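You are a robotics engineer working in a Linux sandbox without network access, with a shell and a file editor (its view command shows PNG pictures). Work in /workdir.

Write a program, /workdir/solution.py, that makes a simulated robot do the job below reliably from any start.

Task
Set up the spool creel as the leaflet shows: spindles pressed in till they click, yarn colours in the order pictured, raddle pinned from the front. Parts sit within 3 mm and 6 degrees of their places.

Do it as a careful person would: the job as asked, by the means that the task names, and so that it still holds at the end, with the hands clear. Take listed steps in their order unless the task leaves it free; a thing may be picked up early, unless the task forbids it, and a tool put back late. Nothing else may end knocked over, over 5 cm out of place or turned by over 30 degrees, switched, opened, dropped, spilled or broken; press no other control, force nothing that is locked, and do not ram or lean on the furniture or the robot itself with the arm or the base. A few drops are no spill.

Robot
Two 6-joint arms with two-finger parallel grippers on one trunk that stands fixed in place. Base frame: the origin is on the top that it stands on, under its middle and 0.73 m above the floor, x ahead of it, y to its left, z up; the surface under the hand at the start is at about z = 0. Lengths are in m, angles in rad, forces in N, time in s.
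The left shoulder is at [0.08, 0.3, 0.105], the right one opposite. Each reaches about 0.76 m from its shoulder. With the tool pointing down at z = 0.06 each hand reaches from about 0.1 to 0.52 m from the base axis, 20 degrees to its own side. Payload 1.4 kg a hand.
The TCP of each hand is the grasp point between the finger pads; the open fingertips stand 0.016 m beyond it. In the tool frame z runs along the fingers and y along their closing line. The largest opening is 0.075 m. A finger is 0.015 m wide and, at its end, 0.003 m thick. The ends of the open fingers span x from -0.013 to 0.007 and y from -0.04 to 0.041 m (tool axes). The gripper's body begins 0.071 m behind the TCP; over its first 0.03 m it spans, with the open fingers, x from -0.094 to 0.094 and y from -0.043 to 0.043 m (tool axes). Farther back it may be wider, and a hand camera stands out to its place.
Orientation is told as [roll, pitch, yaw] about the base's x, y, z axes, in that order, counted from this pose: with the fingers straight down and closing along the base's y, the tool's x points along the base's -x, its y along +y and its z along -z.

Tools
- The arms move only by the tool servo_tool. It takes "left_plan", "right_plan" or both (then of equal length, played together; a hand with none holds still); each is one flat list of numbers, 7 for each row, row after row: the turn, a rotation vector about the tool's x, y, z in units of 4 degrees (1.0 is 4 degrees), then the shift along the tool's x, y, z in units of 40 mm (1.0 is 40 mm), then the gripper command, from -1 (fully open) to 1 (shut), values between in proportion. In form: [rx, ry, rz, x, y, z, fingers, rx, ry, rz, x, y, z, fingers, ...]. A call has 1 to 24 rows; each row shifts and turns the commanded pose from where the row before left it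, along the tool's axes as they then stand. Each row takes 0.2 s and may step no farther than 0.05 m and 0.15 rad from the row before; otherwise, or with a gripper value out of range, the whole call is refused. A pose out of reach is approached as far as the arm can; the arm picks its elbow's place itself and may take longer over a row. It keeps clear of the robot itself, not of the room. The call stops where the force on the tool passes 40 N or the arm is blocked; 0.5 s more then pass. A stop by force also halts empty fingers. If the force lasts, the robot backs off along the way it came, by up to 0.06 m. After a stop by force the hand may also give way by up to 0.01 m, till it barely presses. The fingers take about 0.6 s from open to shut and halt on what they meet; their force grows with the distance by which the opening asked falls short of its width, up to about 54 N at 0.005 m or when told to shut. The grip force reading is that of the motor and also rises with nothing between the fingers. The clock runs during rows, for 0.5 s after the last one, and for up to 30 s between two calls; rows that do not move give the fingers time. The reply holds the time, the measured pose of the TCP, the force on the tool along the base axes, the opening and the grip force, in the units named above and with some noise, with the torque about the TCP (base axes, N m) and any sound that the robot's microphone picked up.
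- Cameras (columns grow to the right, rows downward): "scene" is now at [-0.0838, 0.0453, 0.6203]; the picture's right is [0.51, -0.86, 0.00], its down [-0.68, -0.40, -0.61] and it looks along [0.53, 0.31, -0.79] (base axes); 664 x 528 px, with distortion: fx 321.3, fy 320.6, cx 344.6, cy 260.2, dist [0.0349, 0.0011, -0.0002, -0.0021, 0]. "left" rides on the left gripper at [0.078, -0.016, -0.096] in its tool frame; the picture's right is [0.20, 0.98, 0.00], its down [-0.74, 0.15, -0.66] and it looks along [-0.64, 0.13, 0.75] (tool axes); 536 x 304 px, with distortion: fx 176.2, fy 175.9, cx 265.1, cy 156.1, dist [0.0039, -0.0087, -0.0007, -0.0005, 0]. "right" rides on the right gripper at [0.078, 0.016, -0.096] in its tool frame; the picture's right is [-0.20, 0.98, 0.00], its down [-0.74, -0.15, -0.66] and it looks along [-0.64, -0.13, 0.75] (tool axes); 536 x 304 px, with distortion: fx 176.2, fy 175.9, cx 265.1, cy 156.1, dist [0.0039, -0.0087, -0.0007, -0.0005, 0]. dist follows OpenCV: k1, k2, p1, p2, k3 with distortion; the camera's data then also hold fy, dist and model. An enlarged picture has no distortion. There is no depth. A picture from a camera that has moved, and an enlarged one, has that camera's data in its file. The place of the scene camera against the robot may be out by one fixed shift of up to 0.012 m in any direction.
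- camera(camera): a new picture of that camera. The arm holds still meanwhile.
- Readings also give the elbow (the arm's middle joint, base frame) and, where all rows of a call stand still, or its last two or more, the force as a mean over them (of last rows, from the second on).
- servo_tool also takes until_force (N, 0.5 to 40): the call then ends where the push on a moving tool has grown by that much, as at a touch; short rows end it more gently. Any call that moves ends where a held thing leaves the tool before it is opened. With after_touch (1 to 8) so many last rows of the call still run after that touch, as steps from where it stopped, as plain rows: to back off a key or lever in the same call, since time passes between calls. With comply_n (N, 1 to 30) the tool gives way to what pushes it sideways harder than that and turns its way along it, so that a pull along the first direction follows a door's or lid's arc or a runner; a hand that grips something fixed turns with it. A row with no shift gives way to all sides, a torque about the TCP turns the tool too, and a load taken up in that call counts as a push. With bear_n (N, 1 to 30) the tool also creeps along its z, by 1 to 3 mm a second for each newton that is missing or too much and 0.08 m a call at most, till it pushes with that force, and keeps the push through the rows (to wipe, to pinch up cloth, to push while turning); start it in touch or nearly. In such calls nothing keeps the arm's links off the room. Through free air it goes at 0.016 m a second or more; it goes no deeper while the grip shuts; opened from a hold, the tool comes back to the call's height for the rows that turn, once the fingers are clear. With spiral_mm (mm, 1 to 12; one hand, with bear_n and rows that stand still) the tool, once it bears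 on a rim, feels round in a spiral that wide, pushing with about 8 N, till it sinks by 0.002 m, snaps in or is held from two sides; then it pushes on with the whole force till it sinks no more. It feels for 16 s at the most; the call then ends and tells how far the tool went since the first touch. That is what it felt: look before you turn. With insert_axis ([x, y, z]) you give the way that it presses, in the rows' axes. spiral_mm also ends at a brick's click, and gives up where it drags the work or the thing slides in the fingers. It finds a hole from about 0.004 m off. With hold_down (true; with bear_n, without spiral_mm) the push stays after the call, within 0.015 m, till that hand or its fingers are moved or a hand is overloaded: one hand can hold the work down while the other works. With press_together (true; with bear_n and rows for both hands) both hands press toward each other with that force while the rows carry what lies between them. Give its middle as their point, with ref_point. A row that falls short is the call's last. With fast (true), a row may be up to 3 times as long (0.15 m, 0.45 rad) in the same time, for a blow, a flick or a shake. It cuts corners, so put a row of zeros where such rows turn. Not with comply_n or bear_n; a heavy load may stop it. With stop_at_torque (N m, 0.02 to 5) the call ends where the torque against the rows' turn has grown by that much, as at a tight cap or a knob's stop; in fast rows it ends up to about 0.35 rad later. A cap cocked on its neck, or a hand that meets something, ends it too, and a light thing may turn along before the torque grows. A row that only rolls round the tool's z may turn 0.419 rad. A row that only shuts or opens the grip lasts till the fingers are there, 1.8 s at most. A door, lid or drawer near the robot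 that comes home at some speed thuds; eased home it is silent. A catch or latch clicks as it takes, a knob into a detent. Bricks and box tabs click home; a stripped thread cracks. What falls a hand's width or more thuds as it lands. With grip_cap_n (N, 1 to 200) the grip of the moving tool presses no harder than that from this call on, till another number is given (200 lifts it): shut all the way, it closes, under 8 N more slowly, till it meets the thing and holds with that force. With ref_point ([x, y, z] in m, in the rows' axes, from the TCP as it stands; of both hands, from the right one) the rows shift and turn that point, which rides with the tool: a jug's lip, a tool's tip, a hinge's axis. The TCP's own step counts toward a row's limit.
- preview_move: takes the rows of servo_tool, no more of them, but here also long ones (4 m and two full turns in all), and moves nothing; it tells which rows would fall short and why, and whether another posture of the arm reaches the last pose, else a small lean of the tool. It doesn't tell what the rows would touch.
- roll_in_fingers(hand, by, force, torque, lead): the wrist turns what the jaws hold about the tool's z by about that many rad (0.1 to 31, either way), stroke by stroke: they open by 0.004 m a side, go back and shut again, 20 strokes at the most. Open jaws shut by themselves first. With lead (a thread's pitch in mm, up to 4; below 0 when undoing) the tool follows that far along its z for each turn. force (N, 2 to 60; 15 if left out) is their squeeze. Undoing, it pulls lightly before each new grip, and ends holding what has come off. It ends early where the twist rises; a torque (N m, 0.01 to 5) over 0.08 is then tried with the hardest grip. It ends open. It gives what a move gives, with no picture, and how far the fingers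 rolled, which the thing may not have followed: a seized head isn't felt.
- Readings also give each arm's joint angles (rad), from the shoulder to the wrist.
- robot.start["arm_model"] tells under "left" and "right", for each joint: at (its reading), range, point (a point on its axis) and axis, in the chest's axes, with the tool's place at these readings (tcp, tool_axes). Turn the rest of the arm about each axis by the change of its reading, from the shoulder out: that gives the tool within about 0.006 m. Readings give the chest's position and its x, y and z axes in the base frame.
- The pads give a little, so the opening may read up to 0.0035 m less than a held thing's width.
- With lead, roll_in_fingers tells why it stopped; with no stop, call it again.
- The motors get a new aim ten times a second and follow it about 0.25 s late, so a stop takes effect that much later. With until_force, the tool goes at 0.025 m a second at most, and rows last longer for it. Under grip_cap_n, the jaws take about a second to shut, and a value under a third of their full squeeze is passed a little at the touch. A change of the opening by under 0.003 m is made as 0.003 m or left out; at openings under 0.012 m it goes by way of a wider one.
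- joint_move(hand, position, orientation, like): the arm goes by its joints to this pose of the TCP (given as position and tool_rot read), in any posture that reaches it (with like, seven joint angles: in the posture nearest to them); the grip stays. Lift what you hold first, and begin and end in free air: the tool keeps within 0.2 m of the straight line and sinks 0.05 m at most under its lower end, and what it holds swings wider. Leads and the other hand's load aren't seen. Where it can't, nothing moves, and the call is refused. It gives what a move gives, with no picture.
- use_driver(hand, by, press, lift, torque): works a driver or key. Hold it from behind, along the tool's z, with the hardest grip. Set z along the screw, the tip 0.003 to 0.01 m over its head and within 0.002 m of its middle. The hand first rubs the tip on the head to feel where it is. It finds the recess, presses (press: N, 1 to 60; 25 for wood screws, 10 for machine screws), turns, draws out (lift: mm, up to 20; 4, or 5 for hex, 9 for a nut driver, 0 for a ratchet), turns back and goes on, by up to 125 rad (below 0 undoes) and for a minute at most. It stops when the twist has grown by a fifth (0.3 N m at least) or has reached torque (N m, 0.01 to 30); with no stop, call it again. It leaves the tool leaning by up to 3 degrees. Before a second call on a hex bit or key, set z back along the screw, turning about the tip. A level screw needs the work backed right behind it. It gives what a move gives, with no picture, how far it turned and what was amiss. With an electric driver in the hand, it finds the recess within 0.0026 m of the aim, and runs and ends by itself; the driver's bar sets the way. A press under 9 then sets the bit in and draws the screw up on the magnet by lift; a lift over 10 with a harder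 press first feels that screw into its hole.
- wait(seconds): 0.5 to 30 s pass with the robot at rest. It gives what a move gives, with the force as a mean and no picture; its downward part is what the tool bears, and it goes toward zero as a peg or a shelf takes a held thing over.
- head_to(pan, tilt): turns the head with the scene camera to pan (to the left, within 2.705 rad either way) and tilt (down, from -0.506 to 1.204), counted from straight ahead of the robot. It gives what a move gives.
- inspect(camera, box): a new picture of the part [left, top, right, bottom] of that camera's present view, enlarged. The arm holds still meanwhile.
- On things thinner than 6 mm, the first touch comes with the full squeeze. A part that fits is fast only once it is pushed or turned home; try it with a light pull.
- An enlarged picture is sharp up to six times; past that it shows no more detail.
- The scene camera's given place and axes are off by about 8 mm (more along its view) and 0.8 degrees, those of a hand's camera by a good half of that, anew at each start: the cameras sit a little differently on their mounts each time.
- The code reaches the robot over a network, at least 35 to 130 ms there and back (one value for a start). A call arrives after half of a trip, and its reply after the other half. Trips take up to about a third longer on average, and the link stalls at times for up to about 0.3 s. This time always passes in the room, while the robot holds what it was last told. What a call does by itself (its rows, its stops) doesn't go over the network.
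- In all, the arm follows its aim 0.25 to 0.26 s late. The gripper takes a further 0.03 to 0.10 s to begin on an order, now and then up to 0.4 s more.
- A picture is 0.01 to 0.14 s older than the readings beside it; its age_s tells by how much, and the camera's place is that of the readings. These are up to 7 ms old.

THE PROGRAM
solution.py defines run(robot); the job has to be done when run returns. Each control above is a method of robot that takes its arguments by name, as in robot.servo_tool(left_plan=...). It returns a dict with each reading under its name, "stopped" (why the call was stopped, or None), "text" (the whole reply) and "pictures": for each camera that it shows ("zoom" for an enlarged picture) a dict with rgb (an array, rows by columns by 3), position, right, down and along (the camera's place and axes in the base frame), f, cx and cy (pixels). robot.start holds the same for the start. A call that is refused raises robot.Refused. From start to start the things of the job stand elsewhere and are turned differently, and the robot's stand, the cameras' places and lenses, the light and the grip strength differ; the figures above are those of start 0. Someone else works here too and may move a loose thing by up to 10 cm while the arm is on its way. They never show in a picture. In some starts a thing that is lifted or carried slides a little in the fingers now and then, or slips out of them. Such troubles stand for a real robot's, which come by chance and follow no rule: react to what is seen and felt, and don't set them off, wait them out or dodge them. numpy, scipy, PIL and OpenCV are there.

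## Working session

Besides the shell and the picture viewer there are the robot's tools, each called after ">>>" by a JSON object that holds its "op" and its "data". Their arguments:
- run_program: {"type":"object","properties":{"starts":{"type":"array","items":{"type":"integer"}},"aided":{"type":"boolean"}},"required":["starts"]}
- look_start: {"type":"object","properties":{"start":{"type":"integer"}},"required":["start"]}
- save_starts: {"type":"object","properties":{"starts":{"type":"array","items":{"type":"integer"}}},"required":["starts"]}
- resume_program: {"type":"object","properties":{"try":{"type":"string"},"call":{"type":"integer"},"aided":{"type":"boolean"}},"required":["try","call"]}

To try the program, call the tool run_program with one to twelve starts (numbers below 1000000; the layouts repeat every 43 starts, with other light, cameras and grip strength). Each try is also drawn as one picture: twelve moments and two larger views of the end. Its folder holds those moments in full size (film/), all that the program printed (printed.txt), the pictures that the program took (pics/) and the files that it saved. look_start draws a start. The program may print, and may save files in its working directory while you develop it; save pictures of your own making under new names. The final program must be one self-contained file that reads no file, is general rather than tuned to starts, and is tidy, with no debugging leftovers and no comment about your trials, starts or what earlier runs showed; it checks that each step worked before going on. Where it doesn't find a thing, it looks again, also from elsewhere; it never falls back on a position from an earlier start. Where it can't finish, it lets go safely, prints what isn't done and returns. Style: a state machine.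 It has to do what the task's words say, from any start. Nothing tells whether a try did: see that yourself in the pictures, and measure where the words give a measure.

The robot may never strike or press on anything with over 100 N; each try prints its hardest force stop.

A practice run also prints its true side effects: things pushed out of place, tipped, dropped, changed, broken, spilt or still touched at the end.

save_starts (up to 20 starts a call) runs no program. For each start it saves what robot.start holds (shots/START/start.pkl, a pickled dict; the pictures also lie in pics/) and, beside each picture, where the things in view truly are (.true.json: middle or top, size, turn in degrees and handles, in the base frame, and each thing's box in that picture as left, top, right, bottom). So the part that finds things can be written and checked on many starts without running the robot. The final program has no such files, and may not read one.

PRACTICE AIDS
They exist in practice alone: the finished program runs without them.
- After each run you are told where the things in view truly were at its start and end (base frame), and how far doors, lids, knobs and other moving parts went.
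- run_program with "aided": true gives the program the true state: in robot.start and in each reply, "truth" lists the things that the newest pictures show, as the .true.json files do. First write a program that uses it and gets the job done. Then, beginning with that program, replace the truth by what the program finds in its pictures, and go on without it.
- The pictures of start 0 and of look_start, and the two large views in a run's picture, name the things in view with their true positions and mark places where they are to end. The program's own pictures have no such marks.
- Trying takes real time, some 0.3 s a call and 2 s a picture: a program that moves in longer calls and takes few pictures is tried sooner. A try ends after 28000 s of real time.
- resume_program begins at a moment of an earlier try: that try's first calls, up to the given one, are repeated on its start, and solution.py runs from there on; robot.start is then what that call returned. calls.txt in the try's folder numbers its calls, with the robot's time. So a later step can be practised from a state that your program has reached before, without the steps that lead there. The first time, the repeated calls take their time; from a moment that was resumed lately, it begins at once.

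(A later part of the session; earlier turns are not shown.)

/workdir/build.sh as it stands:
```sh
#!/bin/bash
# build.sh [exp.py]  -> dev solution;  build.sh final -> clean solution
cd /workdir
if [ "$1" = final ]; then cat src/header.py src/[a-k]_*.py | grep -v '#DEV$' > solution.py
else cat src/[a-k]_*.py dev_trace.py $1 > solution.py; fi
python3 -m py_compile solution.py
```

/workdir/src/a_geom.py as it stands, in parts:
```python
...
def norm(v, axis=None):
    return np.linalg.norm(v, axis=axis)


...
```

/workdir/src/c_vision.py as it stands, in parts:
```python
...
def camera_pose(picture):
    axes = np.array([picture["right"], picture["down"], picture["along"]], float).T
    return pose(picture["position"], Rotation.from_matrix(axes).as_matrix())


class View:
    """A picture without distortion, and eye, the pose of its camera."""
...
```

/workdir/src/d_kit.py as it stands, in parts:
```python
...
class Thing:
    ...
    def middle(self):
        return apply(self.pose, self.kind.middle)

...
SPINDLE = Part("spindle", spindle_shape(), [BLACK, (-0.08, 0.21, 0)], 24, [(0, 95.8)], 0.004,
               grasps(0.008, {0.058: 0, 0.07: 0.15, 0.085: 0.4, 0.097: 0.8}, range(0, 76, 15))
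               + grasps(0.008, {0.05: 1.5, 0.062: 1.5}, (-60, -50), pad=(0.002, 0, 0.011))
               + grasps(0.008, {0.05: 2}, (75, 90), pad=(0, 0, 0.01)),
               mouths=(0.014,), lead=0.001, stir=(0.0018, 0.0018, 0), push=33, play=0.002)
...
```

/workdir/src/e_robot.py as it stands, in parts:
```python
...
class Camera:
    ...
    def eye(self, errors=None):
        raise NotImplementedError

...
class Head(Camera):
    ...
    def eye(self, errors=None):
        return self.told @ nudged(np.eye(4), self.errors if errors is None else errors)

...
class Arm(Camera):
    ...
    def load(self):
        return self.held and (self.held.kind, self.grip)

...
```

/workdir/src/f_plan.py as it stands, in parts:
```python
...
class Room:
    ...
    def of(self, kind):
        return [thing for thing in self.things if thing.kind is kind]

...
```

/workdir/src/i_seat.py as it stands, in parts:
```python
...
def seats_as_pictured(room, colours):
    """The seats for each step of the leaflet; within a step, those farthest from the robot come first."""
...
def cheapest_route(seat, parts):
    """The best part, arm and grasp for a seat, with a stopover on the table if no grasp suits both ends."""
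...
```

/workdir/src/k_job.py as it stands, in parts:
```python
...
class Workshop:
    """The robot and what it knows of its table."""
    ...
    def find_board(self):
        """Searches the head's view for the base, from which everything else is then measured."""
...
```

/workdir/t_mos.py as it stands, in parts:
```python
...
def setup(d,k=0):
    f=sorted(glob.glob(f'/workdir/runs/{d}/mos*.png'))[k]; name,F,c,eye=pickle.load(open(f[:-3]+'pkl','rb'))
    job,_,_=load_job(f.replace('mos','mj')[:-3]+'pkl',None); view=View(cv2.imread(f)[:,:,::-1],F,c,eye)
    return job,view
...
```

>>> {"op": "run_program", "data": {"starts": [59163,62235,55833,72169,99772,60684,96422,50130,34905,83414]}}

```text
start 59163: the program ran to its end; ended at 1477 s after 1055 calls; force stops 0; side effects: none; picture: runs/053_start59163/film.png
truly, at the start (base frame, m): blue warp spool middle [0.298, 0.488, 0.034], turned -105.0 degrees; orange warp spool middle [0.229, 0.39, 0.034], turned 81.0 degrees; cream warp spool middle [0.453, 0.514, 0.034], turned -103.0 degrees; green warp spool middle [0.202, 0.575, 0.034], turned -43.0 degrees; yellow warp spool middle [0.313, 0.382, 0.034], turned -118.0 degrees; red warp spool middle [0.466, 0.429, 0.034], turned -90.0 degrees; forked post middle [0.175, 0.166, 0.043], turned -94.0 degrees; forked post middle [0.356, -0.307, 0.043], turned -82.0 degrees; raddle middle [0.458, 0.16, 0.027], turned -90.0 degrees; locking pin middle [0.246, -0.193, 0.028], turned -90.0 degrees; locking pin middle [0.246, -0.247, 0.028], turned -90.0 degrees; spool spindle middle [0.363, -0.07, 0.057], turned -90.0 degrees; spool spindle middle [0.363, -0.14, 0.057], turned -90.0 degrees; spool spindle middle [0.363, -0.21, 0.057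], turned -90.0 degrees; spool spindle middle [0.433, -0.07, 0.057], turned -90.0 degrees; spool spindle middle [0.433, -0.14, 0.057], turned -90.0 degrees
truly, at the end (base frame, m): blue warp spool middle [0.366, 0.285, 0.07], turned -135.0 degrees; orange warp spool middle [0.308, 0.235, 0.07], turned 21.0 degrees; cream warp spool middle [0.366, 0.185, 0.07], turned -179.0 degrees; green warp spool middle [0.308, 0.135, 0.07], turned -132.0 degrees; yellow warp spool middle [0.366, 0.085, 0.07], turned -179.0 degrees; red warp spool middle [0.308, 0.036, 0.07], turned -149.0 degrees; forked post middle [0.246, 0.295, 0.051], turned 90.0 degrees; forked post middle [0.246, 0.025, 0.051], turned -90.0 degrees; raddle middle [0.246, 0.159, 0.085], turned -90.0 degrees; locking pin middle [0.239, 0.295, 0.081], turned -85.0 degrees; locking pin middle [0.24, 0.025, 0.081], turned -80.0 degrees; spool spindle middle [0.366, 0.285, 0.063], turned -44.0 degrees; spool spindle middle [0.366, 0.085, 0.063], turned -59.0 degrees; spool spindle middle [0.308, 0.135, 0.063], turned -76.0 degrees; spool spindle middle [0.366, 0.185, 0.063], turned -59.0 degrees; spool spindle middle [0.308, 0.235, 0.063], turned -90.0 degrees
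The creel is set up.

start 62235: the program ran to its end; ended at 401 s after 281 calls; force stops 0; side effects: none; picture: runs/053_start62235/film.png
truly, at the start (base frame, m): blue warp spool middle [0.307, 0.676, 0.034], turned -103.0 degrees; orange warp spool middle [0.162, 0.534, 0.034], turned -99.0 degrees; cream warp spool middle [0.518, 0.632, 0.034], turned -68.0 degrees; green warp spool middle [0.253, 0.777, 0.034], turned -56.0 degrees; yellow warp spool middle [0.283, 0.574, 0.034], turned -92.0 degrees; red warp spool middle [0.395, 0.589, 0.034], turned -101.0 degrees; forked post middle [0.313, 0.025, 0.043], turned -122.0 degrees; forked post middle [0.309, 0.113, 0.043], turned -55.0 degrees; raddle middle [0.458, 0.36, 0.027], turned -90.0 degrees; locking pin middle [0.246, 0.007, 0.028], turned -90.0 degrees; locking pin middle [0.246, -0.047, 0.028], turned -90.0 degrees; spool spindle middle [0.363, 0.13, 0.057], turned -90.0 degrees; spool spindle middle [0.363, 0.06, 0.057], turned -90.0 degrees; spool spindle middle [0.363, -0.01, 0.057], turned -90.0 degrees; spool spindle middle [0.433, 0.13, 0.057], turned -90.0 degrees; spool spindle middle [0.433, 0.06, 0.057], turned -90.0 degrees
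truly, at the end (base frame, m): blue warp spool middle [0.307, 0.676, 0.034], turned -103.0 degrees; orange warp spool middle [0.162, 0.534, 0.034], turned -99.0 degrees; cream warp spool middle [0.518, 0.632, 0.034], turned -68.0 degrees; green warp spool middle [0.253, 0.777, 0.034], turned -56.0 degrees; yellow warp spool middle [0.283, 0.574, 0.034], turned -92.0 degrees; red warp spool middle [0.395, 0.589, 0.034], turned -101.0 degrees; forked post middle [0.313, 0.025, 0.043], turned -122.0 degrees; forked post middle [0.309, 0.113, 0.043], turned -55.0 degrees; raddle middle [0.458, 0.36, 0.027], turned -90.0 degrees; locking pin middle [0.246, 0.007, 0.028], turned -90.0 degrees; locking pin middle [0.246, -0.047, 0.028], turned -90.0 degrees; spool spindle middle [0.308, 0.335, 0.063], turned -105.0 degrees; spool spindle middle [0.308, 0.435, 0.063], turned -45.0 degrees; spool spindle middle [0.363, -0.01, 0.057], turned -90.0 degrees; spool spindle middle [0.366, 0.485, 0.063], turned -46.0 degrees; spool spindle middle [0.366, 0.385, 0.063], turned -61.0 degrees
Setback in 'free_part': no grasp gets a part to the spindle 6
Setback in 'free_part': no grasp gets a part to the spindle 6
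Setback in 'free_part': no grasp gets a part to the spindle 6
Setback in 'free_part': no grasp gets a part to the spindle 6
Setback in 'free_part': no grasp gets a part to the spindle 6
Setback in 'free_part': no grasp gets a part to the spindle 6
Setback in 'free_part': no grasp gets a part to the spindle 6
Setback in 'free_part': no grasp gets a part to the spindle 6
Setback in 'free_part': no grasp gets a part to the spindle 6
Not done: spindle 6, blue spool, cream spool, yellow spool, orange spool, green spool, red spool, left post, right post, raddle, left pin, right pin

start 55833: the program ran to its end; ended at 1620 s after 1248 calls; force stops 0; side effects: none; picture: runs/053_start55833/film.png
truly, at the start (base frame, m): blue warp spool middle [0.317, 0.486, 0.034], turned -99.0 degrees; orange warp spool middle [0.26, 0.413, 0.034], turned 175.0 degrees; cream warp spool middle [0.432, 0.479, 0.034], turned 30.0 degrees; green warp spool middle [0.246, 0.59, 0.034], turned -71.0 degrees; yellow warp spool middle [0.331, 0.376, 0.034], turned -103.0 degrees; red warp spool middle [0.448, 0.379, 0.034], turned -99.0 degrees; forked post middle [0.088, 0.137, 0.043], turned 15.0 degrees; forked post middle [0.159, 0.129, 0.043], turned 174.0 degrees; raddle middle [0.458, 0.16, 0.027], turned -90.0 degrees; locking pin middle [0.246, -0.193, 0.028], turned -90.0 degrees; locking pin middle [0.246, -0.247, 0.028], turned -90.0 degrees; spool spindle middle [0.363, -0.07, 0.057], turned -90.0 degrees; spool spindle middle [0.363, -0.14, 0.057], turned -90.0 degrees; spool spindle middle [0.363, -0.21, 0.057], turned -90.0 degrees; spool spindle middle [0.433, -0.07, 0.057], turned -90.0 degrees; spool spindle middle [0.433, -0.14, 0.057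], turned -90.0 degrees
truly, at the end (base frame, m): blue warp spool middle [0.366, 0.285, 0.07], turned -145.0 degrees; orange warp spool middle [0.309, 0.235, 0.07], turned -170.0 degrees; cream warp spool middle [0.366, 0.185, 0.07], turned -1.0 degrees; green warp spool middle [0.309, 0.135, 0.07], turned -146.0 degrees; yellow warp spool middle [0.367, 0.085, 0.07], turned -148.0 degrees; red warp spool middle [0.309, 0.036, 0.07], turned -144.0 degrees; forked post middle [0.247, 0.025, 0.051], turned -90.0 degrees; forked post middle [0.246, 0.295, 0.051], turned -90.0 degrees; raddle middle [0.246, 0.159, 0.085], turned -90.0 degrees; locking pin middle [0.24, 0.295, 0.081], turned -89.0 degrees; locking pin middle [0.24, 0.025, 0.081], turned -85.0 degrees; spool spindle middle [0.366, 0.285, 0.063], turned -45.0 degrees; spool spindle middle [0.308, 0.135, 0.063], turned -60.0 degrees; spool spindle middle [0.366, 0.185, 0.063], turned -60.0 degrees; spool spindle middle [0.308, 0.235, 0.063], turned -46.0 degrees; spool spindle middle [0.308, 0.035, 0.063], turned -45.0 degrees
Setback in 'insert': the post doesn't go in
Setback in 'insert': the post doesn't go in
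Setback in 'insert': the post doesn't go in
The creel is set up.

start 72169: the program ran to its end; ended at 1471 s after 1168 calls; force stops 0; side effects: none; picture: runs/053_start72169/film.png
truly, at the start (base frame, m): blue warp spool middle [0.328, 0.436, 0.034], turned -33.0 degrees; cream warp spool middle [0.51, 0.432, 0.034], turned -72.0 degrees; green warp spool middle [0.233, 0.513, 0.034], turned -112.0 degrees; yellow warp spool middle [0.236, 0.355, 0.034], turned -110.0 degrees; red warp spool middle [0.409, 0.357, 0.034], turned -75.0 degrees; forked post middle [0.318, -0.083, 0.012], turned 116.0 degrees; forked post middle [0.32, -0.298, 0.043], turned -88.0 degrees; raddle middle [0.458, 0.11, 0.027], turned -90.0 degrees; locking pin middle [0.246, -0.243, 0.028], turned -90.0 degrees; locking pin middle [0.246, -0.297, 0.028], turned -90.0 degrees; spool spindle middle [0.363, -0.12, 0.057], turned -90.0 degrees; spool spindle middle [0.363, -0.19, 0.057], turned -90.0 degrees; spool spindle middle [0.363, -0.26, 0.057], turned -90.0 degrees; spool spindle middle [0.433, -0.12, 0.057], turned -90.0 degrees; spool spindle middle [0.433, -0.19, 0.057], turned -90.0 degrees; spool spindle middle [0.433, -0.26, 0.057], turned -90.0 degrees
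truly, at the end (base frame, m): blue warp spool middle [0.369, 0.248, 0.07], turned -120.0 degrees; orange warp spool middle [0.313, 0.196, 0.07], turned 152.0 degrees; cream warp spool middle [0.373, 0.149, 0.07], turned -99.0 degrees; green warp spool middle [0.317, 0.097, 0.07], turned 130.0 degrees; yellow warp spool middle [0.377, 0.048, 0.07], turned 163.0 degrees; red warp spool middle [0.321, -0.003, 0.07], turned -137.0 degrees; forked post middle [0.259, -0.016, 0.051], turned 92.0 degrees; forked post middle [0.25, 0.254, 0.051], turned 92.0 degrees; raddle middle [0.254, 0.119, 0.085], turned -88.0 degrees; locking pin middle [0.243, 0.254, 0.081], turned -86.0 degrees; locking pin middle [0.251, -0.016, 0.081], turned -89.0 degrees; spool spindle middle [0.313, 0.196, 0.063], turned -58.0 degrees; spool spindle middle [0.37, 0.248, 0.063], turned -44.0 degrees; spool spindle middle [0.377, 0.048, 0.063], turned -73.0 degrees; spool spindle middle [0.373, 0.148, 0.063], turned -28.0 degrees; spool spindle middle [0.317, 0.096, 0.063], turned 1.0 degrees
Setback in 'insert': the raddle doesn't go home
The creel is set up.

start 99772: the program ran to its end; ended at 1143 s after 898 calls; force stops 0; side effects: none; picture: runs/053_start99772/film.png
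truly, at the start (base frame, m): blue warp spool middle [0.274, 0.636, 0.034], turned -72.0 degrees; orange warp spool middle [0.191, 0.55, 0.034], turned -88.0 degrees; cream warp spool middle [0.42, 0.624, 0.034], turned 146.0 degrees; green warp spool middle [0.164, 0.702, 0.034], turned -65.0 degrees; yellow warp spool middle [0.287, 0.548, 0.034], turned 106.0 degrees; red warp spool middle [0.386, 0.543, 0.034], turned -114.0 degrees; forked post middle [0.271, -0.162, 0.043], turned -6.0 degrees; forked post middle [0.457, 0.016, 0.043], turned -122.0 degrees; raddle middle [0.408, 0.31, 0.027], turned -90.0 degrees; locking pin middle [0.196, -0.043, 0.028], turned -90.0 degrees; locking pin middle [0.196, -0.097, 0.028], turned -90.0 degrees; spool spindle middle [0.313, 0.08, 0.057], turned -90.0 degrees; spool spindle middle [0.313, 0.01, 0.057], turned -90.0 degrees; spool spindle middle [0.313, -0.06, 0.057], turned -90.0 degrees; spool spindle middle [0.383, 0.08, 0.057], turned -90.0 degrees; spool spindle middle [0.383, 0.01, 0.057], turned -90.0 degrees
truly, at the end (base frame, m): blue warp spool middle [0.316, 0.435, 0.07], turned -131.0 degrees; orange warp spool middle [0.259, 0.385, 0.07], turned -117.0 degrees; cream warp spool middle [0.316, 0.335, 0.07], turned 117.0 degrees; green warp spool middle [0.258, 0.285, 0.07], turned -139.0 degrees; yellow warp spool middle [0.315, 0.235, 0.07], turned 46.0 degrees; red warp spool middle [0.258, 0.185, 0.07], turned -157.0 degrees; forked post middle [0.196, 0.175, 0.051], turned 90.0 degrees; forked post middle [0.196, 0.445, 0.051], turned -91.0 degrees; raddle middle [0.196, 0.311, 0.085], turned -90.0 degrees; locking pin middle [0.19, 0.176, 0.081], turned -88.0 degrees; locking pin middle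 [0.189, 0.446, 0.081], turned -92.0 degrees; spool spindle middle [0.316, 0.235, 0.063], turned -59.0 degrees; spool spindle middle [0.258, 0.385, 0.063], turned 0.0 degrees; spool spindle middle [0.316, 0.335, 0.063], turned 1.0 degrees; spool spindle middle [0.316, 0.435, 0.063], turned -46.0 degrees; spool spindle middle [0.258, 0.285, 0.063], turned -30.0 degrees
Setback in 'reach': the green spool is not where it was
The creel is set up.

start 60684: the program ran to its end; ended at 986 s after 818 calls; force stops 0; side effects: none; picture: runs/053_start60684/film.png
truly, at the start (base frame, m): blue warp spool middle [0.314, 0.586, 0.034], turned 11.0 degrees; orange warp spool middle [0.167, 0.49, 0.034], turned 159.0 degrees; cream warp spool middle [0.426, 0.59, 0.034], turned 76.0 degrees; green warp spool middle [0.173, 0.653, 0.034], turned -80.0 degrees; yellow warp spool middle [0.283, 0.509, 0.034], turned -58.0 degrees; red warp spool middle [0.471, 0.478, 0.034], turned -108.0 degrees; forked post middle [0.302, -0.028, 0.043], turned -131.0 degrees; forked post middle [0.139, 0.198, 0.043], turned -174.0 degrees; raddle middle [0.458, 0.26, 0.027], turned -90.0 degrees; locking pin middle [0.246, -0.093, 0.028], turned -90.0 degrees; locking pin middle [0.246, -0.147, 0.028], turned -90.0 degrees; spool spindle middle [0.363, 0.03, 0.057], turned -90.0 degrees; spool spindle middle [0.363, -0.04, 0.057], turned -90.0 degrees; spool spindle middle [0.363, -0.11, 0.057], turned -90.0 degrees; spool spindle middle [0.433, 0.03, 0.057], turned -90.0 degrees; spool spindle middle [0.433, -0.04, 0.057], turned -90.0 degrees
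truly, at the end (base frame, m): blue warp spool middle [0.366, 0.385, 0.07], turned -19.0 degrees; orange warp spool middle [0.308, 0.335, 0.07], turned 69.0 degrees; cream warp spool middle [0.366, 0.285, 0.07], turned 31.0 degrees; green warp spool middle [0.308, 0.235, 0.07], turned 176.0 degrees; yellow warp spool middle [0.365, 0.185, 0.07], turned -117.0 degrees; red warp spool middle [0.308, 0.134, 0.07], turned -138.0 degrees; forked post middle [0.246, 0.395, 0.051], turned -90.0 degrees; forked post middle [0.246, 0.125, 0.051], turned 89.0 degrees; raddle middle [0.246, 0.261, 0.085], turned -90.0 degrees; locking pin middle [0.239, 0.395, 0.081], turned -90.0 degrees; locking pin middle [0.239, 0.125, 0.081], turned -90.0 degrees; spool spindle middle [0.366, 0.385, 0.063], turned -31.0 degrees; spool spindle middle [0.308, 0.335, 0.063], turned -60.0 degrees; spool spindle middle [0.308, 0.235, 0.063], turned -75.0 degrees; spool spindle middle [0.366, 0.285, 0.063], turned -59.0 degrees; spool spindle middle [0.366, 0.185, 0.063], turned -30.0 degrees
The creel is set up.

start 96422: the program ran to its end; ended at 1331 s after 1037 calls; force stops 0; side effects: none; picture: runs/053_start96422/film.png
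truly, at the start (base frame, m): blue warp spool middle [0.314, 0.49, 0.034], turned -89.0 degrees; orange warp spool middle [0.15, 0.272, 0.034], turned -7.0 degrees; cream warp spool middle [0.454, 0.473, 0.034], turned 20.0 degrees; green warp spool middle [0.162, 0.507, 0.034], turned -80.0 degrees; yellow warp spool middle [0.272, 0.394, 0.034], turned -104.0 degrees; red warp spool middle [0.471, 0.4, 0.034], turned -86.0 degrees; forked post middle [0.34, -0.272, 0.043], turned 41.0 degrees; forked post middle [0.553, -0.126, 0.043], turned -77.0 degrees; raddle middle [0.43, 0.12, 0.025], turned -92.0 degrees; locking pin middle [0.246, -0.193, 0.028], turned -90.0 degrees; locking pin middle [0.246, -0.247, 0.028], turned -90.0 degrees; spool spindle middle [0.363, -0.07, 0.057], turned -90.0 degrees; spool spindle middle [0.363, -0.14, 0.057], turned -90.0 degrees; spool spindle middle [0.363, -0.21, 0.057], turned -90.0 degrees; spool spindle middle [0.433, -0.07, 0.057], turned -90.0 degrees; spool spindle middle [0.433, -0.14, 0.057], turned -90.0 degrees
truly, at the end (base frame, m): blue warp spool middle [0.367, 0.285, 0.07], turned -165.0 degrees; orange warp spool middle [0.309, 0.234, 0.07], turned -68.0 degrees; cream warp spool middle [0.367, 0.185, 0.07], turned -86.0 degrees; green warp spool middle [0.309, 0.135, 0.07], turned 114.0 degrees; yellow warp spool middle [0.367, 0.084, 0.07], turned 176.0 degrees; red warp spool middle [0.307, 0.035, 0.07], turned -132.0 degrees; forked post middle [0.246, 0.295, 0.051], turned 90.0 degrees; forked post middle [0.246, 0.025, 0.051], turned -90.0 degrees; raddle middle [0.246, 0.16, 0.085], turned -90.0 degrees; locking pin middle [0.239, 0.295, 0.081], turned -89.0 degrees; locking pin middle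 [0.24, 0.026, 0.081], turned -89.0 degrees; spool spindle middle [0.366, 0.285, 0.063], turned -44.0 degrees; spool spindle middle [0.366, 0.185, 0.063], turned -60.0 degrees; spool spindle middle [0.308, 0.135, 0.063], turned -45.0 degrees; spool spindle middle [0.366, 0.085, 0.063], turned -90.0 degrees; spool spindle middle [0.308, 0.235, 0.063], turned -75.0 degrees
The creel is set up.

start 50130: the program ran to its end; ended at 1145 s after 931 calls; force stops 0; side effects: none; picture: runs/053_start50130/film.png
truly, at the start (base frame, m): blue warp spool middle [0.324, 0.394, 0.034], turned -89.0 degrees; orange warp spool middle [0.155, 0.217, 0.034], turned -112.0 degrees; cream warp spool middle [0.424, 0.405, 0.034], turned -79.0 degrees; green warp spool middle [0.143, 0.427, 0.034], turned -80.0 degrees; yellow warp spool middle [0.271, 0.299, 0.034], turned 144.0 degrees; red warp spool middle [0.447, 0.295, 0.034], turned -70.0 degrees; forked post middle [0.535, -0.214, 0.043], turned 70.0 degrees; forked post middle [0.184, -0.201, 0.043], turned 30.0 degrees; raddle middle [0.458, 0.06, 0.027], turned -90.0 degrees; locking pin middle [0.246, -0.293, 0.028], turned -90.0 degrees; locking pin middle [0.246, -0.347, 0.028], turned -90.0 degrees; spool spindle middle [0.363, -0.17, 0.057], turned -90.0 degrees; spool spindle middle [0.363, -0.24, 0.057], turned -90.0 degrees; spool spindle middle [0.363, -0.31, 0.057], turned -90.0 degrees; spool spindle middle [0.433, -0.17, 0.057], turned -90.0 degrees; spool spindle middle [0.433, -0.24, 0.057], turned -90.0 degrees
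truly, at the end (base frame, m): blue warp spool middle [0.366, 0.185, 0.07], turned 151.0 degrees; orange warp spool middle [0.309, 0.136, 0.07], turned 98.0 degrees; cream warp spool middle [0.366, 0.086, 0.07], turned -124.0 degrees; green warp spool middle [0.308, 0.034, 0.07], turned -139.0 degrees; yellow warp spool middle [0.367, -0.016, 0.07], turned 144.0 degrees; red warp spool middle [0.309, -0.066, 0.07], turned -115.0 degrees; forked post middle [0.246, -0.075, 0.051], turned 91.0 degrees; forked post middle [0.246, 0.195, 0.051], turned 90.0 degrees; raddle middle [0.246, 0.06, 0.085], turned -90.0 degrees; locking pin middle [0.24, 0.195, 0.081], turned -89.0 degrees; locking pin middle [0.239, -0.075, 0.081], turned -89.0 degrees; spool spindle middle [0.308, 0.035, 0.063], turned -60.0 degrees; spool spindle middle [0.366, 0.185, 0.063], turned -46.0 degrees; spool spindle middle [0.366, 0.085, 0.063], turned -45.0 degrees; spool spindle middle [0.308, -0.065, 0.063], turned -60.0 degrees; spool spindle middle [0.366, -0.015, 0.063], turned -46.0 degrees
Setback in 'insert': the red spool doesn't go home
The creel is set up.

start 34905: the program ran to its end; ended at 1458 s after 1133 calls; force stops 0; side effects: none; picture: runs/053_start34905/film.png
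truly, at the start (base frame, m): blue warp spool middle [0.345, 0.683, 0.034], turned -72.0 degrees; orange warp spool middle [0.128, 0.559, 0.034], turned -71.0 degrees; cream warp spool middle [0.431, 0.696, 0.034], turned -104.0 degrees; green warp spool middle [0.157, 0.803, 0.034], turned -36.0 degrees; yellow warp spool middle [0.245, 0.619, 0.034], turned -85.0 degrees; red warp spool middle [0.383, 0.608, 0.034], turned -106.0 degrees; forked post middle [0.303, 0.005, 0.043], turned -178.0 degrees; raddle middle [0.42, 0.398, 0.025], turned -91.0 degrees; locking pin middle [0.246, 0.007, 0.028], turned -90.0 degrees; locking pin middle [0.246, -0.047, 0.028], turned -90.0 degrees; spool spindle middle [0.363, 0.13, 0.057], turned -90.0 degrees; spool spindle middle [0.363, 0.06, 0.057], turned -90.0 degrees; spool spindle middle [0.363, -0.01, 0.057], turned -90.0 degrees; spool spindle middle [0.433, 0.13, 0.057], turned -90.0 degrees; spool spindle middle [0.433, 0.06, 0.057], turned -90.0 degrees; spool spindle middle [0.433, -0.01, 0.057], turned -90.0 degrees
truly, at the end (base frame, m): blue warp spool middle [0.365, 0.485, 0.07], turned -131.0 degrees; orange warp spool middle [0.308, 0.435, 0.07], turned -115.0 degrees; cream warp spool middle [0.365, 0.386, 0.07], turned -118.0 degrees; green warp spool middle [0.307, 0.335, 0.07], turned -111.0 degrees; yellow warp spool middle [0.366, 0.285, 0.07], turned -174.0 degrees; red warp spool middle [0.308, 0.236, 0.07], turned -136.0 degrees; forked post middle [0.246, 0.495, 0.051], turned -89.0 degrees; forked post middle [0.197, -0.013, 0.03], turned 62.0 degrees; raddle middle [0.42, 0.398, 0.025], turned -91.0 degrees; locking pin middle [0.246, 0.007, 0.028], turned -90.0 degrees; locking pin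 middle [0.246, -0.047, 0.028], turned -86.0 degrees; spool spindle middle [0.366, 0.285, 0.063], turned -75.0 degrees; spool spindle middle [0.308, 0.435, 0.063], turned 0.0 degrees; spool spindle middle [0.308, 0.235, 0.063], turned -91.0 degrees; spool spindle middle [0.366, 0.485, 0.063], turned -46.0 degrees; spool spindle middle [0.366, 0.385, 0.063], turned -61.0 degrees
Setback in 'insert': the post doesn't go in
Setback in 'insert': the post doesn't go in
Setback in 'insert': the post doesn't go in
Setback in 'carry': the arm was stopped on its way
Setback in 'search': no part for the right post is to be found
Not done: right post, raddle, left pin, right pin

start 83414: the program ran to its end; ended at 1800 s after 1283 calls; force stops 0; side effects: none; picture: runs/053_start83414/film.png
truly, at the start (base frame, m): blue warp spool middle [0.339, 0.486, 0.034], turned -89.0 degrees; cream warp spool middle [0.5, 0.415, 0.034], turned -89.0 degrees; green warp spool middle [0.12, 0.522, 0.034], turned -171.0 degrees; yellow warp spool middle [0.325, 0.415, 0.034], turned 2.0 degrees; red warp spool middle [0.426, 0.383, 0.034], turned 96.0 degrees; forked post middle [0.344, -0.327, 0.043], turned 124.0 degrees; forked post middle [0.168, 0.148, 0.043], turned 93.0 degrees; raddle middle [0.458, 0.16, 0.027], turned -90.0 degrees; locking pin middle [0.246, -0.193, 0.028], turned -90.0 degrees; locking pin middle [0.246, -0.247, 0.028], turned -90.0 degrees; spool spindle middle [0.363, -0.07, 0.057], turned -90.0 degrees; spool spindle middle [0.363, -0.14, 0.057], turned -90.0 degrees; spool spindle middle [0.363, -0.21, 0.057], turned -90.0 degrees; spool spindle middle [0.433, -0.07, 0.057], turned -90.0 degrees; spool spindle middle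 [0.433, -0.14, 0.057], turned -90.0 degrees; spool spindle middle [0.433, -0.21, 0.057], turned -90.0 degrees
truly, at the end (base frame, m): blue warp spool middle [0.366, 0.285, 0.07], turned -164.0 degrees; orange warp spool middle [0.308, 0.235, 0.07], turned 159.0 degrees; cream warp spool middle [0.366, 0.186, 0.07], turned -119.0 degrees; green warp spool middle [0.308, 0.135, 0.07], turned 84.0 degrees; yellow warp spool middle [0.366, 0.085, 0.07], turned -58.0 degrees; red warp spool middle [0.308, 0.035, 0.07], turned 36.0 degrees; forked post middle [0.246, 0.025, 0.051], turned -90.0 degrees; forked post middle [0.246, 0.295, 0.051], turned -92.0 degrees; raddle middle [0.246, 0.16, 0.085], turned -90.0 degrees; locking pin middle [0.239, 0.296, 0.081], turned -93.0 degrees; locking pin middle [0.24, 0.025, 0.081], turned -80.0 degrees; spool spindle middle [0.366, 0.285, 0.063], turned -45.0 degrees; spool spindle middle [0.366, 0.085, 0.063], turned -60.0 degrees; spool spindle middle [0.308, 0.135, 0.063], turned -75.0 degrees; spool spindle middle [0.366, 0.185, 0.063], turned -59.0 degrees; spool spindle middle [0.308, 0.235, 0.063], turned -44.0 degrees
Setback in 'insert': the pin doesn't go in
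The creel is set up.
```

```bash
cd /workdir; for d in runs/053_*; do echo -n "$(basename $d) $(ls $d/pics | wc -l) $(stat -c %y $d $d/calls.txt $d/printed.txt| cut -c12-16 | tr '\n' ' '); "; done; ls runs/053_start34905 runs/053_start34905/film; ls runs/053_start34905/pics | tail -5; ls runs/053_start62235/pics | head -30 | tr '\n' ' '
```

```text
053_start34905 1086 10:02 00:00 10:01 ; 053_start50130 854 09:57 00:00 09:56 ; 053_start55833 1122 10:17 00:00 10:16 ; 053_start59163 922 10:04 00:00 10:03 ; 053_start60684 776 09:51 00:00 09:50 ; 053_start62235 278 09:31 00:00 09:31 ; 053_start72169 1024 10:10 00:00 10:09 ; 053_start83414 1066 10:16 00:00 10:16 ; 053_start96422 914 10:03 00:00 10:02 ; 053_start99772 848 09:56 00:00 09:56 ; runs/053_start34905:
calls.txt
film
film.png
pics
printed.txt
solution.py

runs/053_start34905/film:
00_0s.png
01_64s.png
02_105s.png
03_178s.png
04_252s.png
05_356s.png
06_496s.png
07_686s.png
08_892s.png
09_1098s.png
10_1291s.png
11_1458s.png
991_zoom.png
993_zoom.json
993_zoom.png
994_zoom.json
994_zoom.png
000_left.json 000_left.png 000_right.json 000_right.png 000_scene.json 000_scene.png 012_zoom.json 012_zoom.png 013_zoom.json 013_zoom.png 014_zoom.json 014_zoom.png 015_zoom.json 015_zoom.png 016_zoom.json 016_zoom.png 017_zoom.json 017_zoom.png 018_zoom.json 018_zoom.png 019_zoom.json 019_zoom.png 020_zoom.json 020_zoom.png 021_zoom.json 021_zoom.png 025_zoom.json 025_zoom.png 026_zoom.json 026_zoom.png 
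```

View /workdir/runs/053_start34905/film.png

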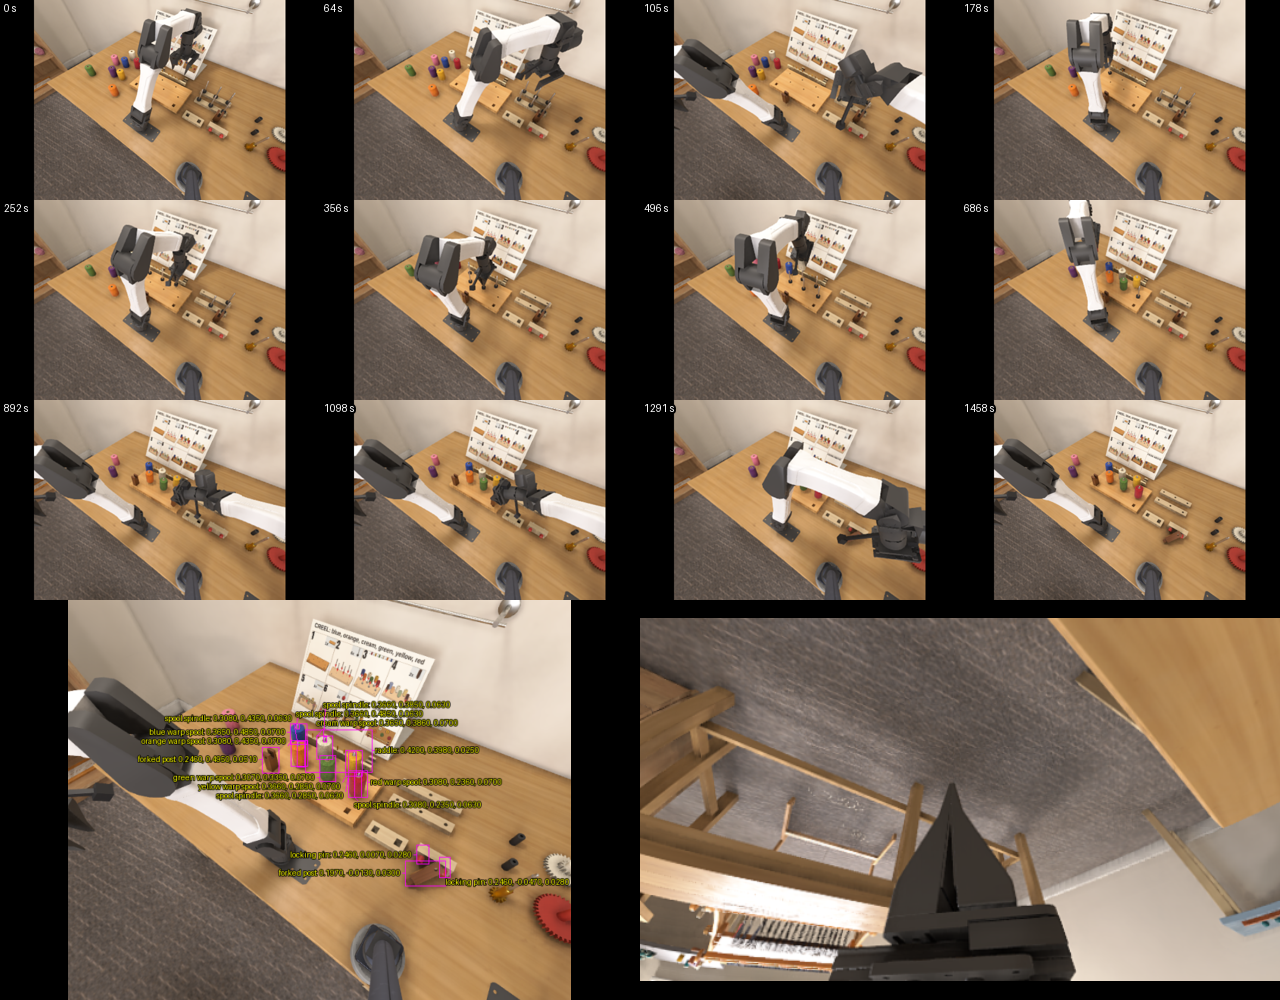

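```bash
cd /workdir; grep STATE runs/052_start146/out.txt | awk '{print $1,$2,$4,$8}' | awk 'NR%14==0' | tr '\n' ';'; echo; grep -n "def mosaic" -A26 src/e_robot.py; grep -n "def picture(" -A14 src/e_robot.py; cat runs/053_start62235/pics/012_zoom.json | head -c 700; echo; tail -32 runs/053_start62235/calls.txt | awk '{print $1,$2,substr($4,1,3)}' | tr '\n' ';'; for s in 75 79; do grep -n "post" runs/051_start$s/out.txt | grep "CHOOSE\|SETBACK\|RES" | cut -c1-110; done
```

```text
[105 169s] reach 438;[194 259s] reach 561;[302 362s] reach 710;[389 454s] choose 835;[473 546s] choose 983;[552 645s] choose 1181;[636 739s] choose 1396;[795 909s] carry 2262;[1019 1174s] insert 3651;[1283 1476s] examine 4956;[1422 1727s] push 5439;
62:    def mosaic(self, count):
63-        """The whole view, put together from count by count enlarged pictures of matched brightness."""
64-        whole = self.picture()
65-        rgb = cv2.resize(whole.rgb, None, fx=count, fy=count)
66-        f, centre = whole.f * count, (whole.centre + 0.5) * count - 0.5
67-        for corner in np.array(list(itertools.product(range(count), repeat=2))):
68-            tile = self.picture(corner * self.size / count - 4, (corner + 1) * self.size / count + 4)
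69-            onto = np.c_[np.eye(2) * f / tile.f, centre - tile.centre * f / tile.f]
70-            piece = cv2.warpAffine(tile.rgb, onto, rgb.shape[1::-1], borderMode=cv2.BORDER_REPLICATE)
71-            covered = cv2.warpAffine(np.ones(tile.rgb.shape[:2], np.uint8), onto, rgb.shape[1::-1], flags=cv2.INTER_NEAREST) > 0
72-            rgb[covered] = np.minimum(piece[covered] * (rgb[covered].mean(0) / piece[covered].mean(0)), 255)
73-        return View(rgb, f, centre, self.eye())
74-
75-    def picture_of(self, points, border=0.05):
76-        pixels = self.pixels(points)
77-        return self.picture(pixels.min(0) - border * self.f, pixels.max(0) + border * self.f)
78-
79-
80-class Head(Camera):
81-    def __init__(self, robot):
82-        super().__init__(robot, "scene", [0.008] * 3 + [0.8 * DEG] * 3)
83-        self.told = camera_pose(robot.start["pictures"]["scene"])
84-        self.pan, self.tilt = robot.start["head pan, tilt"]
85-
86-    def eye(self, errors=None):
87-        return self.told @ nudged(np.eye(4), self.errors if errors is None else errors)
88-
53:    def picture(self, low=None, high=None):
54-        """An enlarged picture of the pixels from low to high, or of the whole view."""
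55-        low, high = (np.zeros(2), self.size) if low is None else np.clip([low, high], 0, self.size)
56-        half = self.size / 2 * np.clip(np.max((high - low) / self.size), 1 / 6, 1)
57-        middle = np.clip((low + high) / 2, half, self.size - half)
58-        box = [int(round(v)) for v in (*(middle - half), *(middle + half))]
59-        picture = self.robot.inspect(camera=self.name, box=box)["pictures"]["zoom"]
60-        return View(picture["rgb"], picture["f"], (picture["cx"], picture["cy"]), self.eye())
61-
62-    def mosaic(self, count):
63-        """The whole view, put together from count by count enlarged pictures of matched brightness."""
64-        whole = self.picture()
65-        rgb = cv2.resize(whole.rgb, None, fx=count, fy=count)
66-        f, centre = whole.f * count, (whole.centre + 0.5) * count - 0.5
67-        for corner in np.array(list(itertools.product(range(count), repeat=2))):
{"position": [-0.0846, 0.0502, 0.6229], "right": [0.5543, -0.8323, 0.0], "down": [-0.6436, -0.4286, -0.6342], "along": [0.5278, 0.3515, -0.7732], "f": 349.4, "cx": 338.8, "cy": 257.9, "age_s": 0.132}
250 346.2 ins;251 347.8 ser;252 348.7 ser;253 348.8 ins;254 348.9 ins;255 350.4 ser;256 352.2 ser;257 352.2 ins;258 352.3 ins;259 354.2 ser;260 357.2 ser;261 359.1 ser;262 359.2 ins;263 359.3 ins;264 360.5 ser;265 360.6 ins;266 360.6 ins;267 366.1 ser;268 366.2 ins;269 366.2 ins;270 367.5 ser;271 368.9 ser;272 370.2 ser;273 371.2 ser;274 372.1 ser;275 373.5 ser;276 375.5 ser;277 375.5 ins;278 375.6 ins;279 393.8 ser;280 399.1 ser;281 400.9 ser;752:[561 683s] CHOOSE left post left tilt 15 w30 at [ 0.  0. 55.] cost 1.5 
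798:[600 726s] RES post 0 above -6.2 IN
822:[609 734s] CHOOSE right post right tilt 60 w30 at [ 0.  0. 75.] cost 2.4 
856:[641 785s] RES post 0 above -2.5 OUT
878:[655 798s] RES post 1 above -1.1 OUT
903:[670 813s] RES post 2 above -2.0 OUT
919:[680 824s] RES post 3 above -1.6 OUT
952:[700 841s] RES post 4 above -0.0 OUT
970:[714 854s] RES post 5 above -1.6 OUT
986:[724 865s] RES post 6 above -0.0 OUT
998:[734 876s] RES post 7 above -1.7 OUT
1000:[735 877s] SETBACK insert the post doesn't go in
1024:[751 892s] RES post 0 above -0.9 OUT
1041:[764 904s] RES post 1 above -1.2 OUT
1057:[775 914s] RES post 2 above 0.1 OUT
1072:[785 925s] RES post 3 above -6.5 IN
767:[576 700s] CHOOSE left post left tilt 30 w30 at [ 0.  0. 75.] cost 1.6 
806:[604 735s] RES post 0 above -6.3 IN
832:[615 744s] CHOOSE right post left tilt -90 w30 at [ 0.  6. 39.] cost 11.0 viaviaTIGHT
870:[647 797s] CHOOSE right post right tilt 105 w30 at [-0. -7. 43.] cost 16.5 via
908:[685 871s] CHOOSE right post right tilt 105 w30 at [-0. -7. 43.] cost 17.0 via
959:[735 941s] CHOOSE right post right tilt 70 w30 at [-0. -5. 77.] cost 9.0 
1008:[774 980s] RES post 0 above -3.3 OUT
1017:[781 988s] RES post 1 above -2.3 OUT
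1033:[791 999s] RES post 2 above -1.3 OUT
1047:[800 1009s] RES post 3 above -0.3 OUT
1056:[807 1018s] RES post 4 above -1.5 OUT
1070:[816 1028s] RES post 5 above 0.3 OUT
1083:[824 1037s] RES post 6 above -1.3 OUT
1102:[838 1050s] RES post 7 above 0.2 OUT
1104:[839 1052s] SETBACK insert the post doesn't go in
1128:[857 1072s] CHOOSE right post right tilt 45 w30 at [ 0.  0. 75.] cost 1.9 
1172:[891 1108s] RES post 0 above -5.8 IN
```

```bash
cd /workdir; stat -c '%y %n' runs/051_start*/out.txt | cut -c12-16 | tr '\n' ' '; echo; sed -n 835,905p runs/051_start75/out.txt | grep -v " pic " | cut -c1-150 | head -44; grep -n "def stir" -A22 src/e_robot.py; cat > /tmp/r1.py <<'E'
import sys,json
exec(open('/workdir/t_mos.py').read().split("if __name__")[0])
Workshop.look_behind_arms=lambda *a: None
def note(*a):
    if a[0] in('FOUND','   found?'): print(*a)
D='/workdir/runs/053_start62235/pics/'
def pic(n):
    j=json.load(open(D+'%03d_zoom.json'%n)); j['rgb']=cv2.imread(D+'%03d_zoom.png'%n)[:,:,::-1].copy(); return j
job,_=setup('051_start57',0); w=job.shop; h=w.head; it=iter(range(12,22)); p=pic(12); h.told=camera_pose(p); h.errors*=0
def picture(*a): p=pic(next(it)); return View(p['rgb'],p['f'],(p['cx'],p['cy']),h.eye())
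h.picture=picture
w.find_board()
for t in w.room.things: print(t.name,(t.middle*1000).round(),t.base and t.base.name,end='; ')
print([(t.name,t.middle.round(3)) for t in w.doubtful])
c=w.room.clutter; print('solid near',[(np.round(c.origin+x*.01,2).tolist()) for x in np.argwhere(c.solid) if norm((c.origin+x*.01-(.36,-.01,0))[:2])<.12][:400:12])
del h.picture; pickle.dump((c.solid,[(t.kind.name,t.pose) for t in w.room.things]),open('/tmp/r1.pkl','wb'))
room=w.room; job.steps=seats_as_pictured(room,w.reading.colours); seat=job.steps[0][-1]
for t in sorted(room.of(SPINDLE),key=lambda t: t.middle[1])[:2]: print(t.middle.round(3),cheapest_route(seat,[t]).cost)
E
./build.sh; timeout 200 python3 /tmp/r1.py 2>&1 | grep -v "spool" | cut -c1-900 | tail -22
```

```text
02:59 02:27 02:58 03:04 02:58 02:39 03:07 02:56 03:10 02:47 
[627 770s]    true forked post [188. 369.  69.] 87.0 0
[629 770s] grip off [-0.83 -0.9  -0.03  1.2  -2.05 -4.84] w 29.5
[629 770s] STATE carry cpu 94 wall 1464 mem 309
[629 770s]    sweep r [ 1.36  0.99 -0.82  0.29  0.13 -0.08] -> [ 1.36  0.8  -0.81  0.18  0.13 -0.07]
[630 770s]    true forked post [189. 377. 217.] 88.0 17
[630 773s]    sweep r [ 1.36  0.81 -0.82  0.18  0.13 -0.08] -> [ 1.14  0.44  0.08 -0.02  0.39 -0.24]
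[631 773s]    true forked post [244. 219.  75.] 92.0 1
[631 776s] STATE insert cpu 95 wall 1480 mem 309
[633 776s]    at [-1.45 -4.6  24.14] [-0.63  0.14 -0.37] F [2.9 9.8 0.3]
[634 776s]    true forked post [246. 223.  73.] 92.0 0
[635 778s]    true forked post [246. 223.  72.] 92.0 0
[635 778s]    r 2 rows {'comply_n': 30} err [-0.05 -1.02  1.22] [-1  7 -7  4  7 -9] F [0.  1.5 2.9] w 29.5 g 58.1  
[636 780s]    r 2 rows {'comply_n': 30} err [ 0.18 -0.21  1.74] [-1  4 -1  1  5 -7] F [-2.9 -6.6 -1. ] w 29.5 g 58.1  
[638 780s]    at [ 0.27  0.33 20.24] [ 0.84 -0.06 -0.43] F [-2.9 -6.6 -1. ]
[639 780s]    true forked post [246. 224.  65.] 92.0 1
[639 785s]    r 24 rows {'comply_n': 30} err [-0.44  0.28  3.52] [ 1  5  0  2 -4 -8] F [0.6 2.8 5.2] w 29.5 g 58.1  
[641 785s]    at [ 0.63  2.46 13.49] [ 1.61 -0.05 -0.44] F [0.6 2.8 5.2]
[641 785s] RES post 0 above -2.5 OUT
[642 785s]    true forked post [247. 225.  68.] 92.0 1
[643 787s]    true forked post [247. 224.  72.] 92.0 0
[643 788s]    r 2 rows {'comply_n': 30} err [-0.32  1.37  3.88] [  0   7 -10  26  -4  -9] F [-3.1 -6.8 -1.6] w 29.5 g 57.8  
[644 788s]    true forked post [246. 223.  71.] 92.0 1
[644 788s]    r 2 rows {'comply_n': 30} err [-0.68  1.75  5.19] [ 0  4  4  6 -7 -8] F [ 0.6 -0.5  1.6] w 29.5 g 58.7  
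[646 788s]    at [ 0.68  0.16 19.13] [ 0.03 -0.   -0.27] F [ 0.6 -0.5  1.6]
[647 788s]    true forked post [247. 225.  73.] 92.0 0
[647 790s]    r 2 rows {'comply_n': 30} err [-0.77  0.86  4.42] [  0   6  -1   7  -4 -10] F [-3.5 -8.1 -0.8] w 29.5 g 57.9  
[648 790s]    true forked post [246. 224.  71.] 92.0 1
[648 791s]    r 2 rows {'comply_n': 30} err [-1.09  0.83  4.11] [-1  5  2  2 -5 -7] F [ 0.3 -1.2  1.6] w 29.5 g 58.1  
[649 791s]    true forked post [246. 225.  73.] 92.0 0
[649 792s]    r 2 rows {'comply_n': 30} err [-0.78  1.01  3.88] [ 1  3  6 -1 -7 -6] F [-4.1 -8.5 -1.8] w 29.5 g 58.0  
[650 792s]    true forked post [246. 225.  72.] 92.0 1
[650 793s]    r 2 rows {'comply_n': 30} err [-0.43  0.82  4.16] [ 1  4  4  0 -5 -8] F [-0.3  0.1  2.7] w 29.5 g 58.3  
[652 793s]    at [ 0.61  1.75 20.34] [-0.03  0.02 -0.41] F [-0.3  0.1  2.7]
[653 793s]    true forked post [247. 227.  66.] 92.0 1
[653 798s]    r 24 rows {'comply_n': 30} err [-1.09  0.57  4.39] [-1  6  5 -6 -2 -7] F [ 0.8 -0.6  7.7] w 29.5 g 57.7  
[655 798s]    at [ 1.38  3.21 14.88] [-0.08 -0.33 -0.5 ] F [ 0.8 -0.6  7.7]
[655 798s] RES post 1 above -1.1 OUT
[656 798s]    true forked post [247. 226.  67.] 92.0 1
[657 800s]    true forked post [245. 222.  67.] 92.0 1
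[657 801s]    r 2 rows {'comply_n': 30} err [-0.3   2.37  0.14] [-1 -6  5  8 -2 -6] F [ 3.5  8.2 -1.6] w 29.5 g 58.0  
[658 801s]    true forked post [245. 221.  67.] 92.0 1
[658 802s]    r 2 rows {'comply_n': 30} err [-0.65  1.47 -0.27] [-1 -4 -1 10 -3 -5] F [ 3.8  8.1 -1.4] w 29.5 g 58.5  
[659 802s]    true forked post [245. 222.  68.] 92.0 1
[659 803s]    r 2 rows {'comply_n': 30} err [-0.73  1.27 -0.9 ] [-1 -5  3  2 -1 -5] F [-1.2 -2.3 -4.8] w 29.5 g 57.9  
257:    def stir(self, frame, point, first, last, widths):
258-        """Lowers a point of the tool along a frame's z, circling lightly so that what it leads finds its way in.
259-
260-        The heights first and last are counted from where it is; widths are two shifts and a turn.
261-        """
262-        shares = np.minimum(np.arange(1, 25) / 20, 1)
263-        angles, swell = 2 * np.pi * 3 * shares, np.sqrt(np.sin(np.pi * shares).clip(0))
264-        heights = first + (last + 0.002 - first) * shares - np.r_[np.zeros(20), 0.001, 0.002, 0.002, 0.002]
265-        steps = np.hstack([np.outer(values, frame[:3, 2]) for values in (heights, widths[2] * swell * np.sin(1.6 * angles))])
266-        shifts = (widths[:2] * swell[:, None] * np.c_[np.cos(angles), np.sin(angles)]) @ frame[:3, :2].T
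267-        self.steer(point, steps, shifts, free=False)
268-
269-    def settle(self, goal, point=(0, 0, 0), within=0.0007, lean=0.015, calls=5, **options):
270-        """Brings the tool to a pose, judged at one of its points."""
271-        for left in range(calls, 0, -1):
272-            miss = gap(self.tool() @ pose(point), goal @ pose(point))
273-            askew = norm(miss[3:]) > lean and left > calls / 2
274-            if norm(miss[:3]) < within and not askew:
275-                return
276-            if norm(miss[:3]) > 0.006 or norm(miss[3:]) > 0.05:
277-                reply = self.slide(goal, **options)
278-            else:
279-                reply = self.steer(point, [miss * askew] * 2, [miss[:3] * (not askew)] * 2, **options)
FOUND base 0.96 [311. 351.  12.] yaw 0  
FOUND leaflet 0.80 [596. 263. 125.] yaw -5  
FOUND post holder 0.97 [247.  94.   9.] yaw 0  
   found? post 0.04 [251.  65.  45.] yaw 0  in post holder
FOUND post 1.00 [314. 104.  43.] yaw 35  
FOUND post 0.96 [317.  16.  43.] yaw 147  
FOUND pin block 1.03 [255. -29.  20.] yaw 0  
FOUND spindle rack 1.10 [437.  51.   9.] yaw 0  
   found? spindle rack 0.28 [486. 333.   9.] yaw -180  
FOUND raddle 0.64 [466. 328.  25.] yaw 0  
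FOUND spindle 0.90 [438. -19.  57.] yaw 0  in spindle rack
FOUND spindle 0.83 [437.  51.  57.] yaw 0  in spindle rack
FOUND spindle 0.80 [437. 121.  57.] yaw 0  in spindle rack
FOUND spindle 0.96 [228. 952.   9.] yaw -172 lying 
   found? spindle 0.53 [743. 586.   9.] yaw -97 lying 
FOUND pin 0.79 [251. -56.  27.] yaw 180 lying in pin block
FOUND pin 0.76 [251.  -2.  27.] yaw -179 lying in pin block
   found? raddle rests 0.54 [462. 351.   9.] yaw 0  
solid near [[0.35, -0.04, 0.0], [0.35, 0.06, 0.0], [0.36, -0.03, 0.01], [0.37, 0.05, 0.03]]
[ 0.44 -0.02  0.06] 1.6101157779867181
[0.44 0.05 0.06] 1.6492043919021036
```

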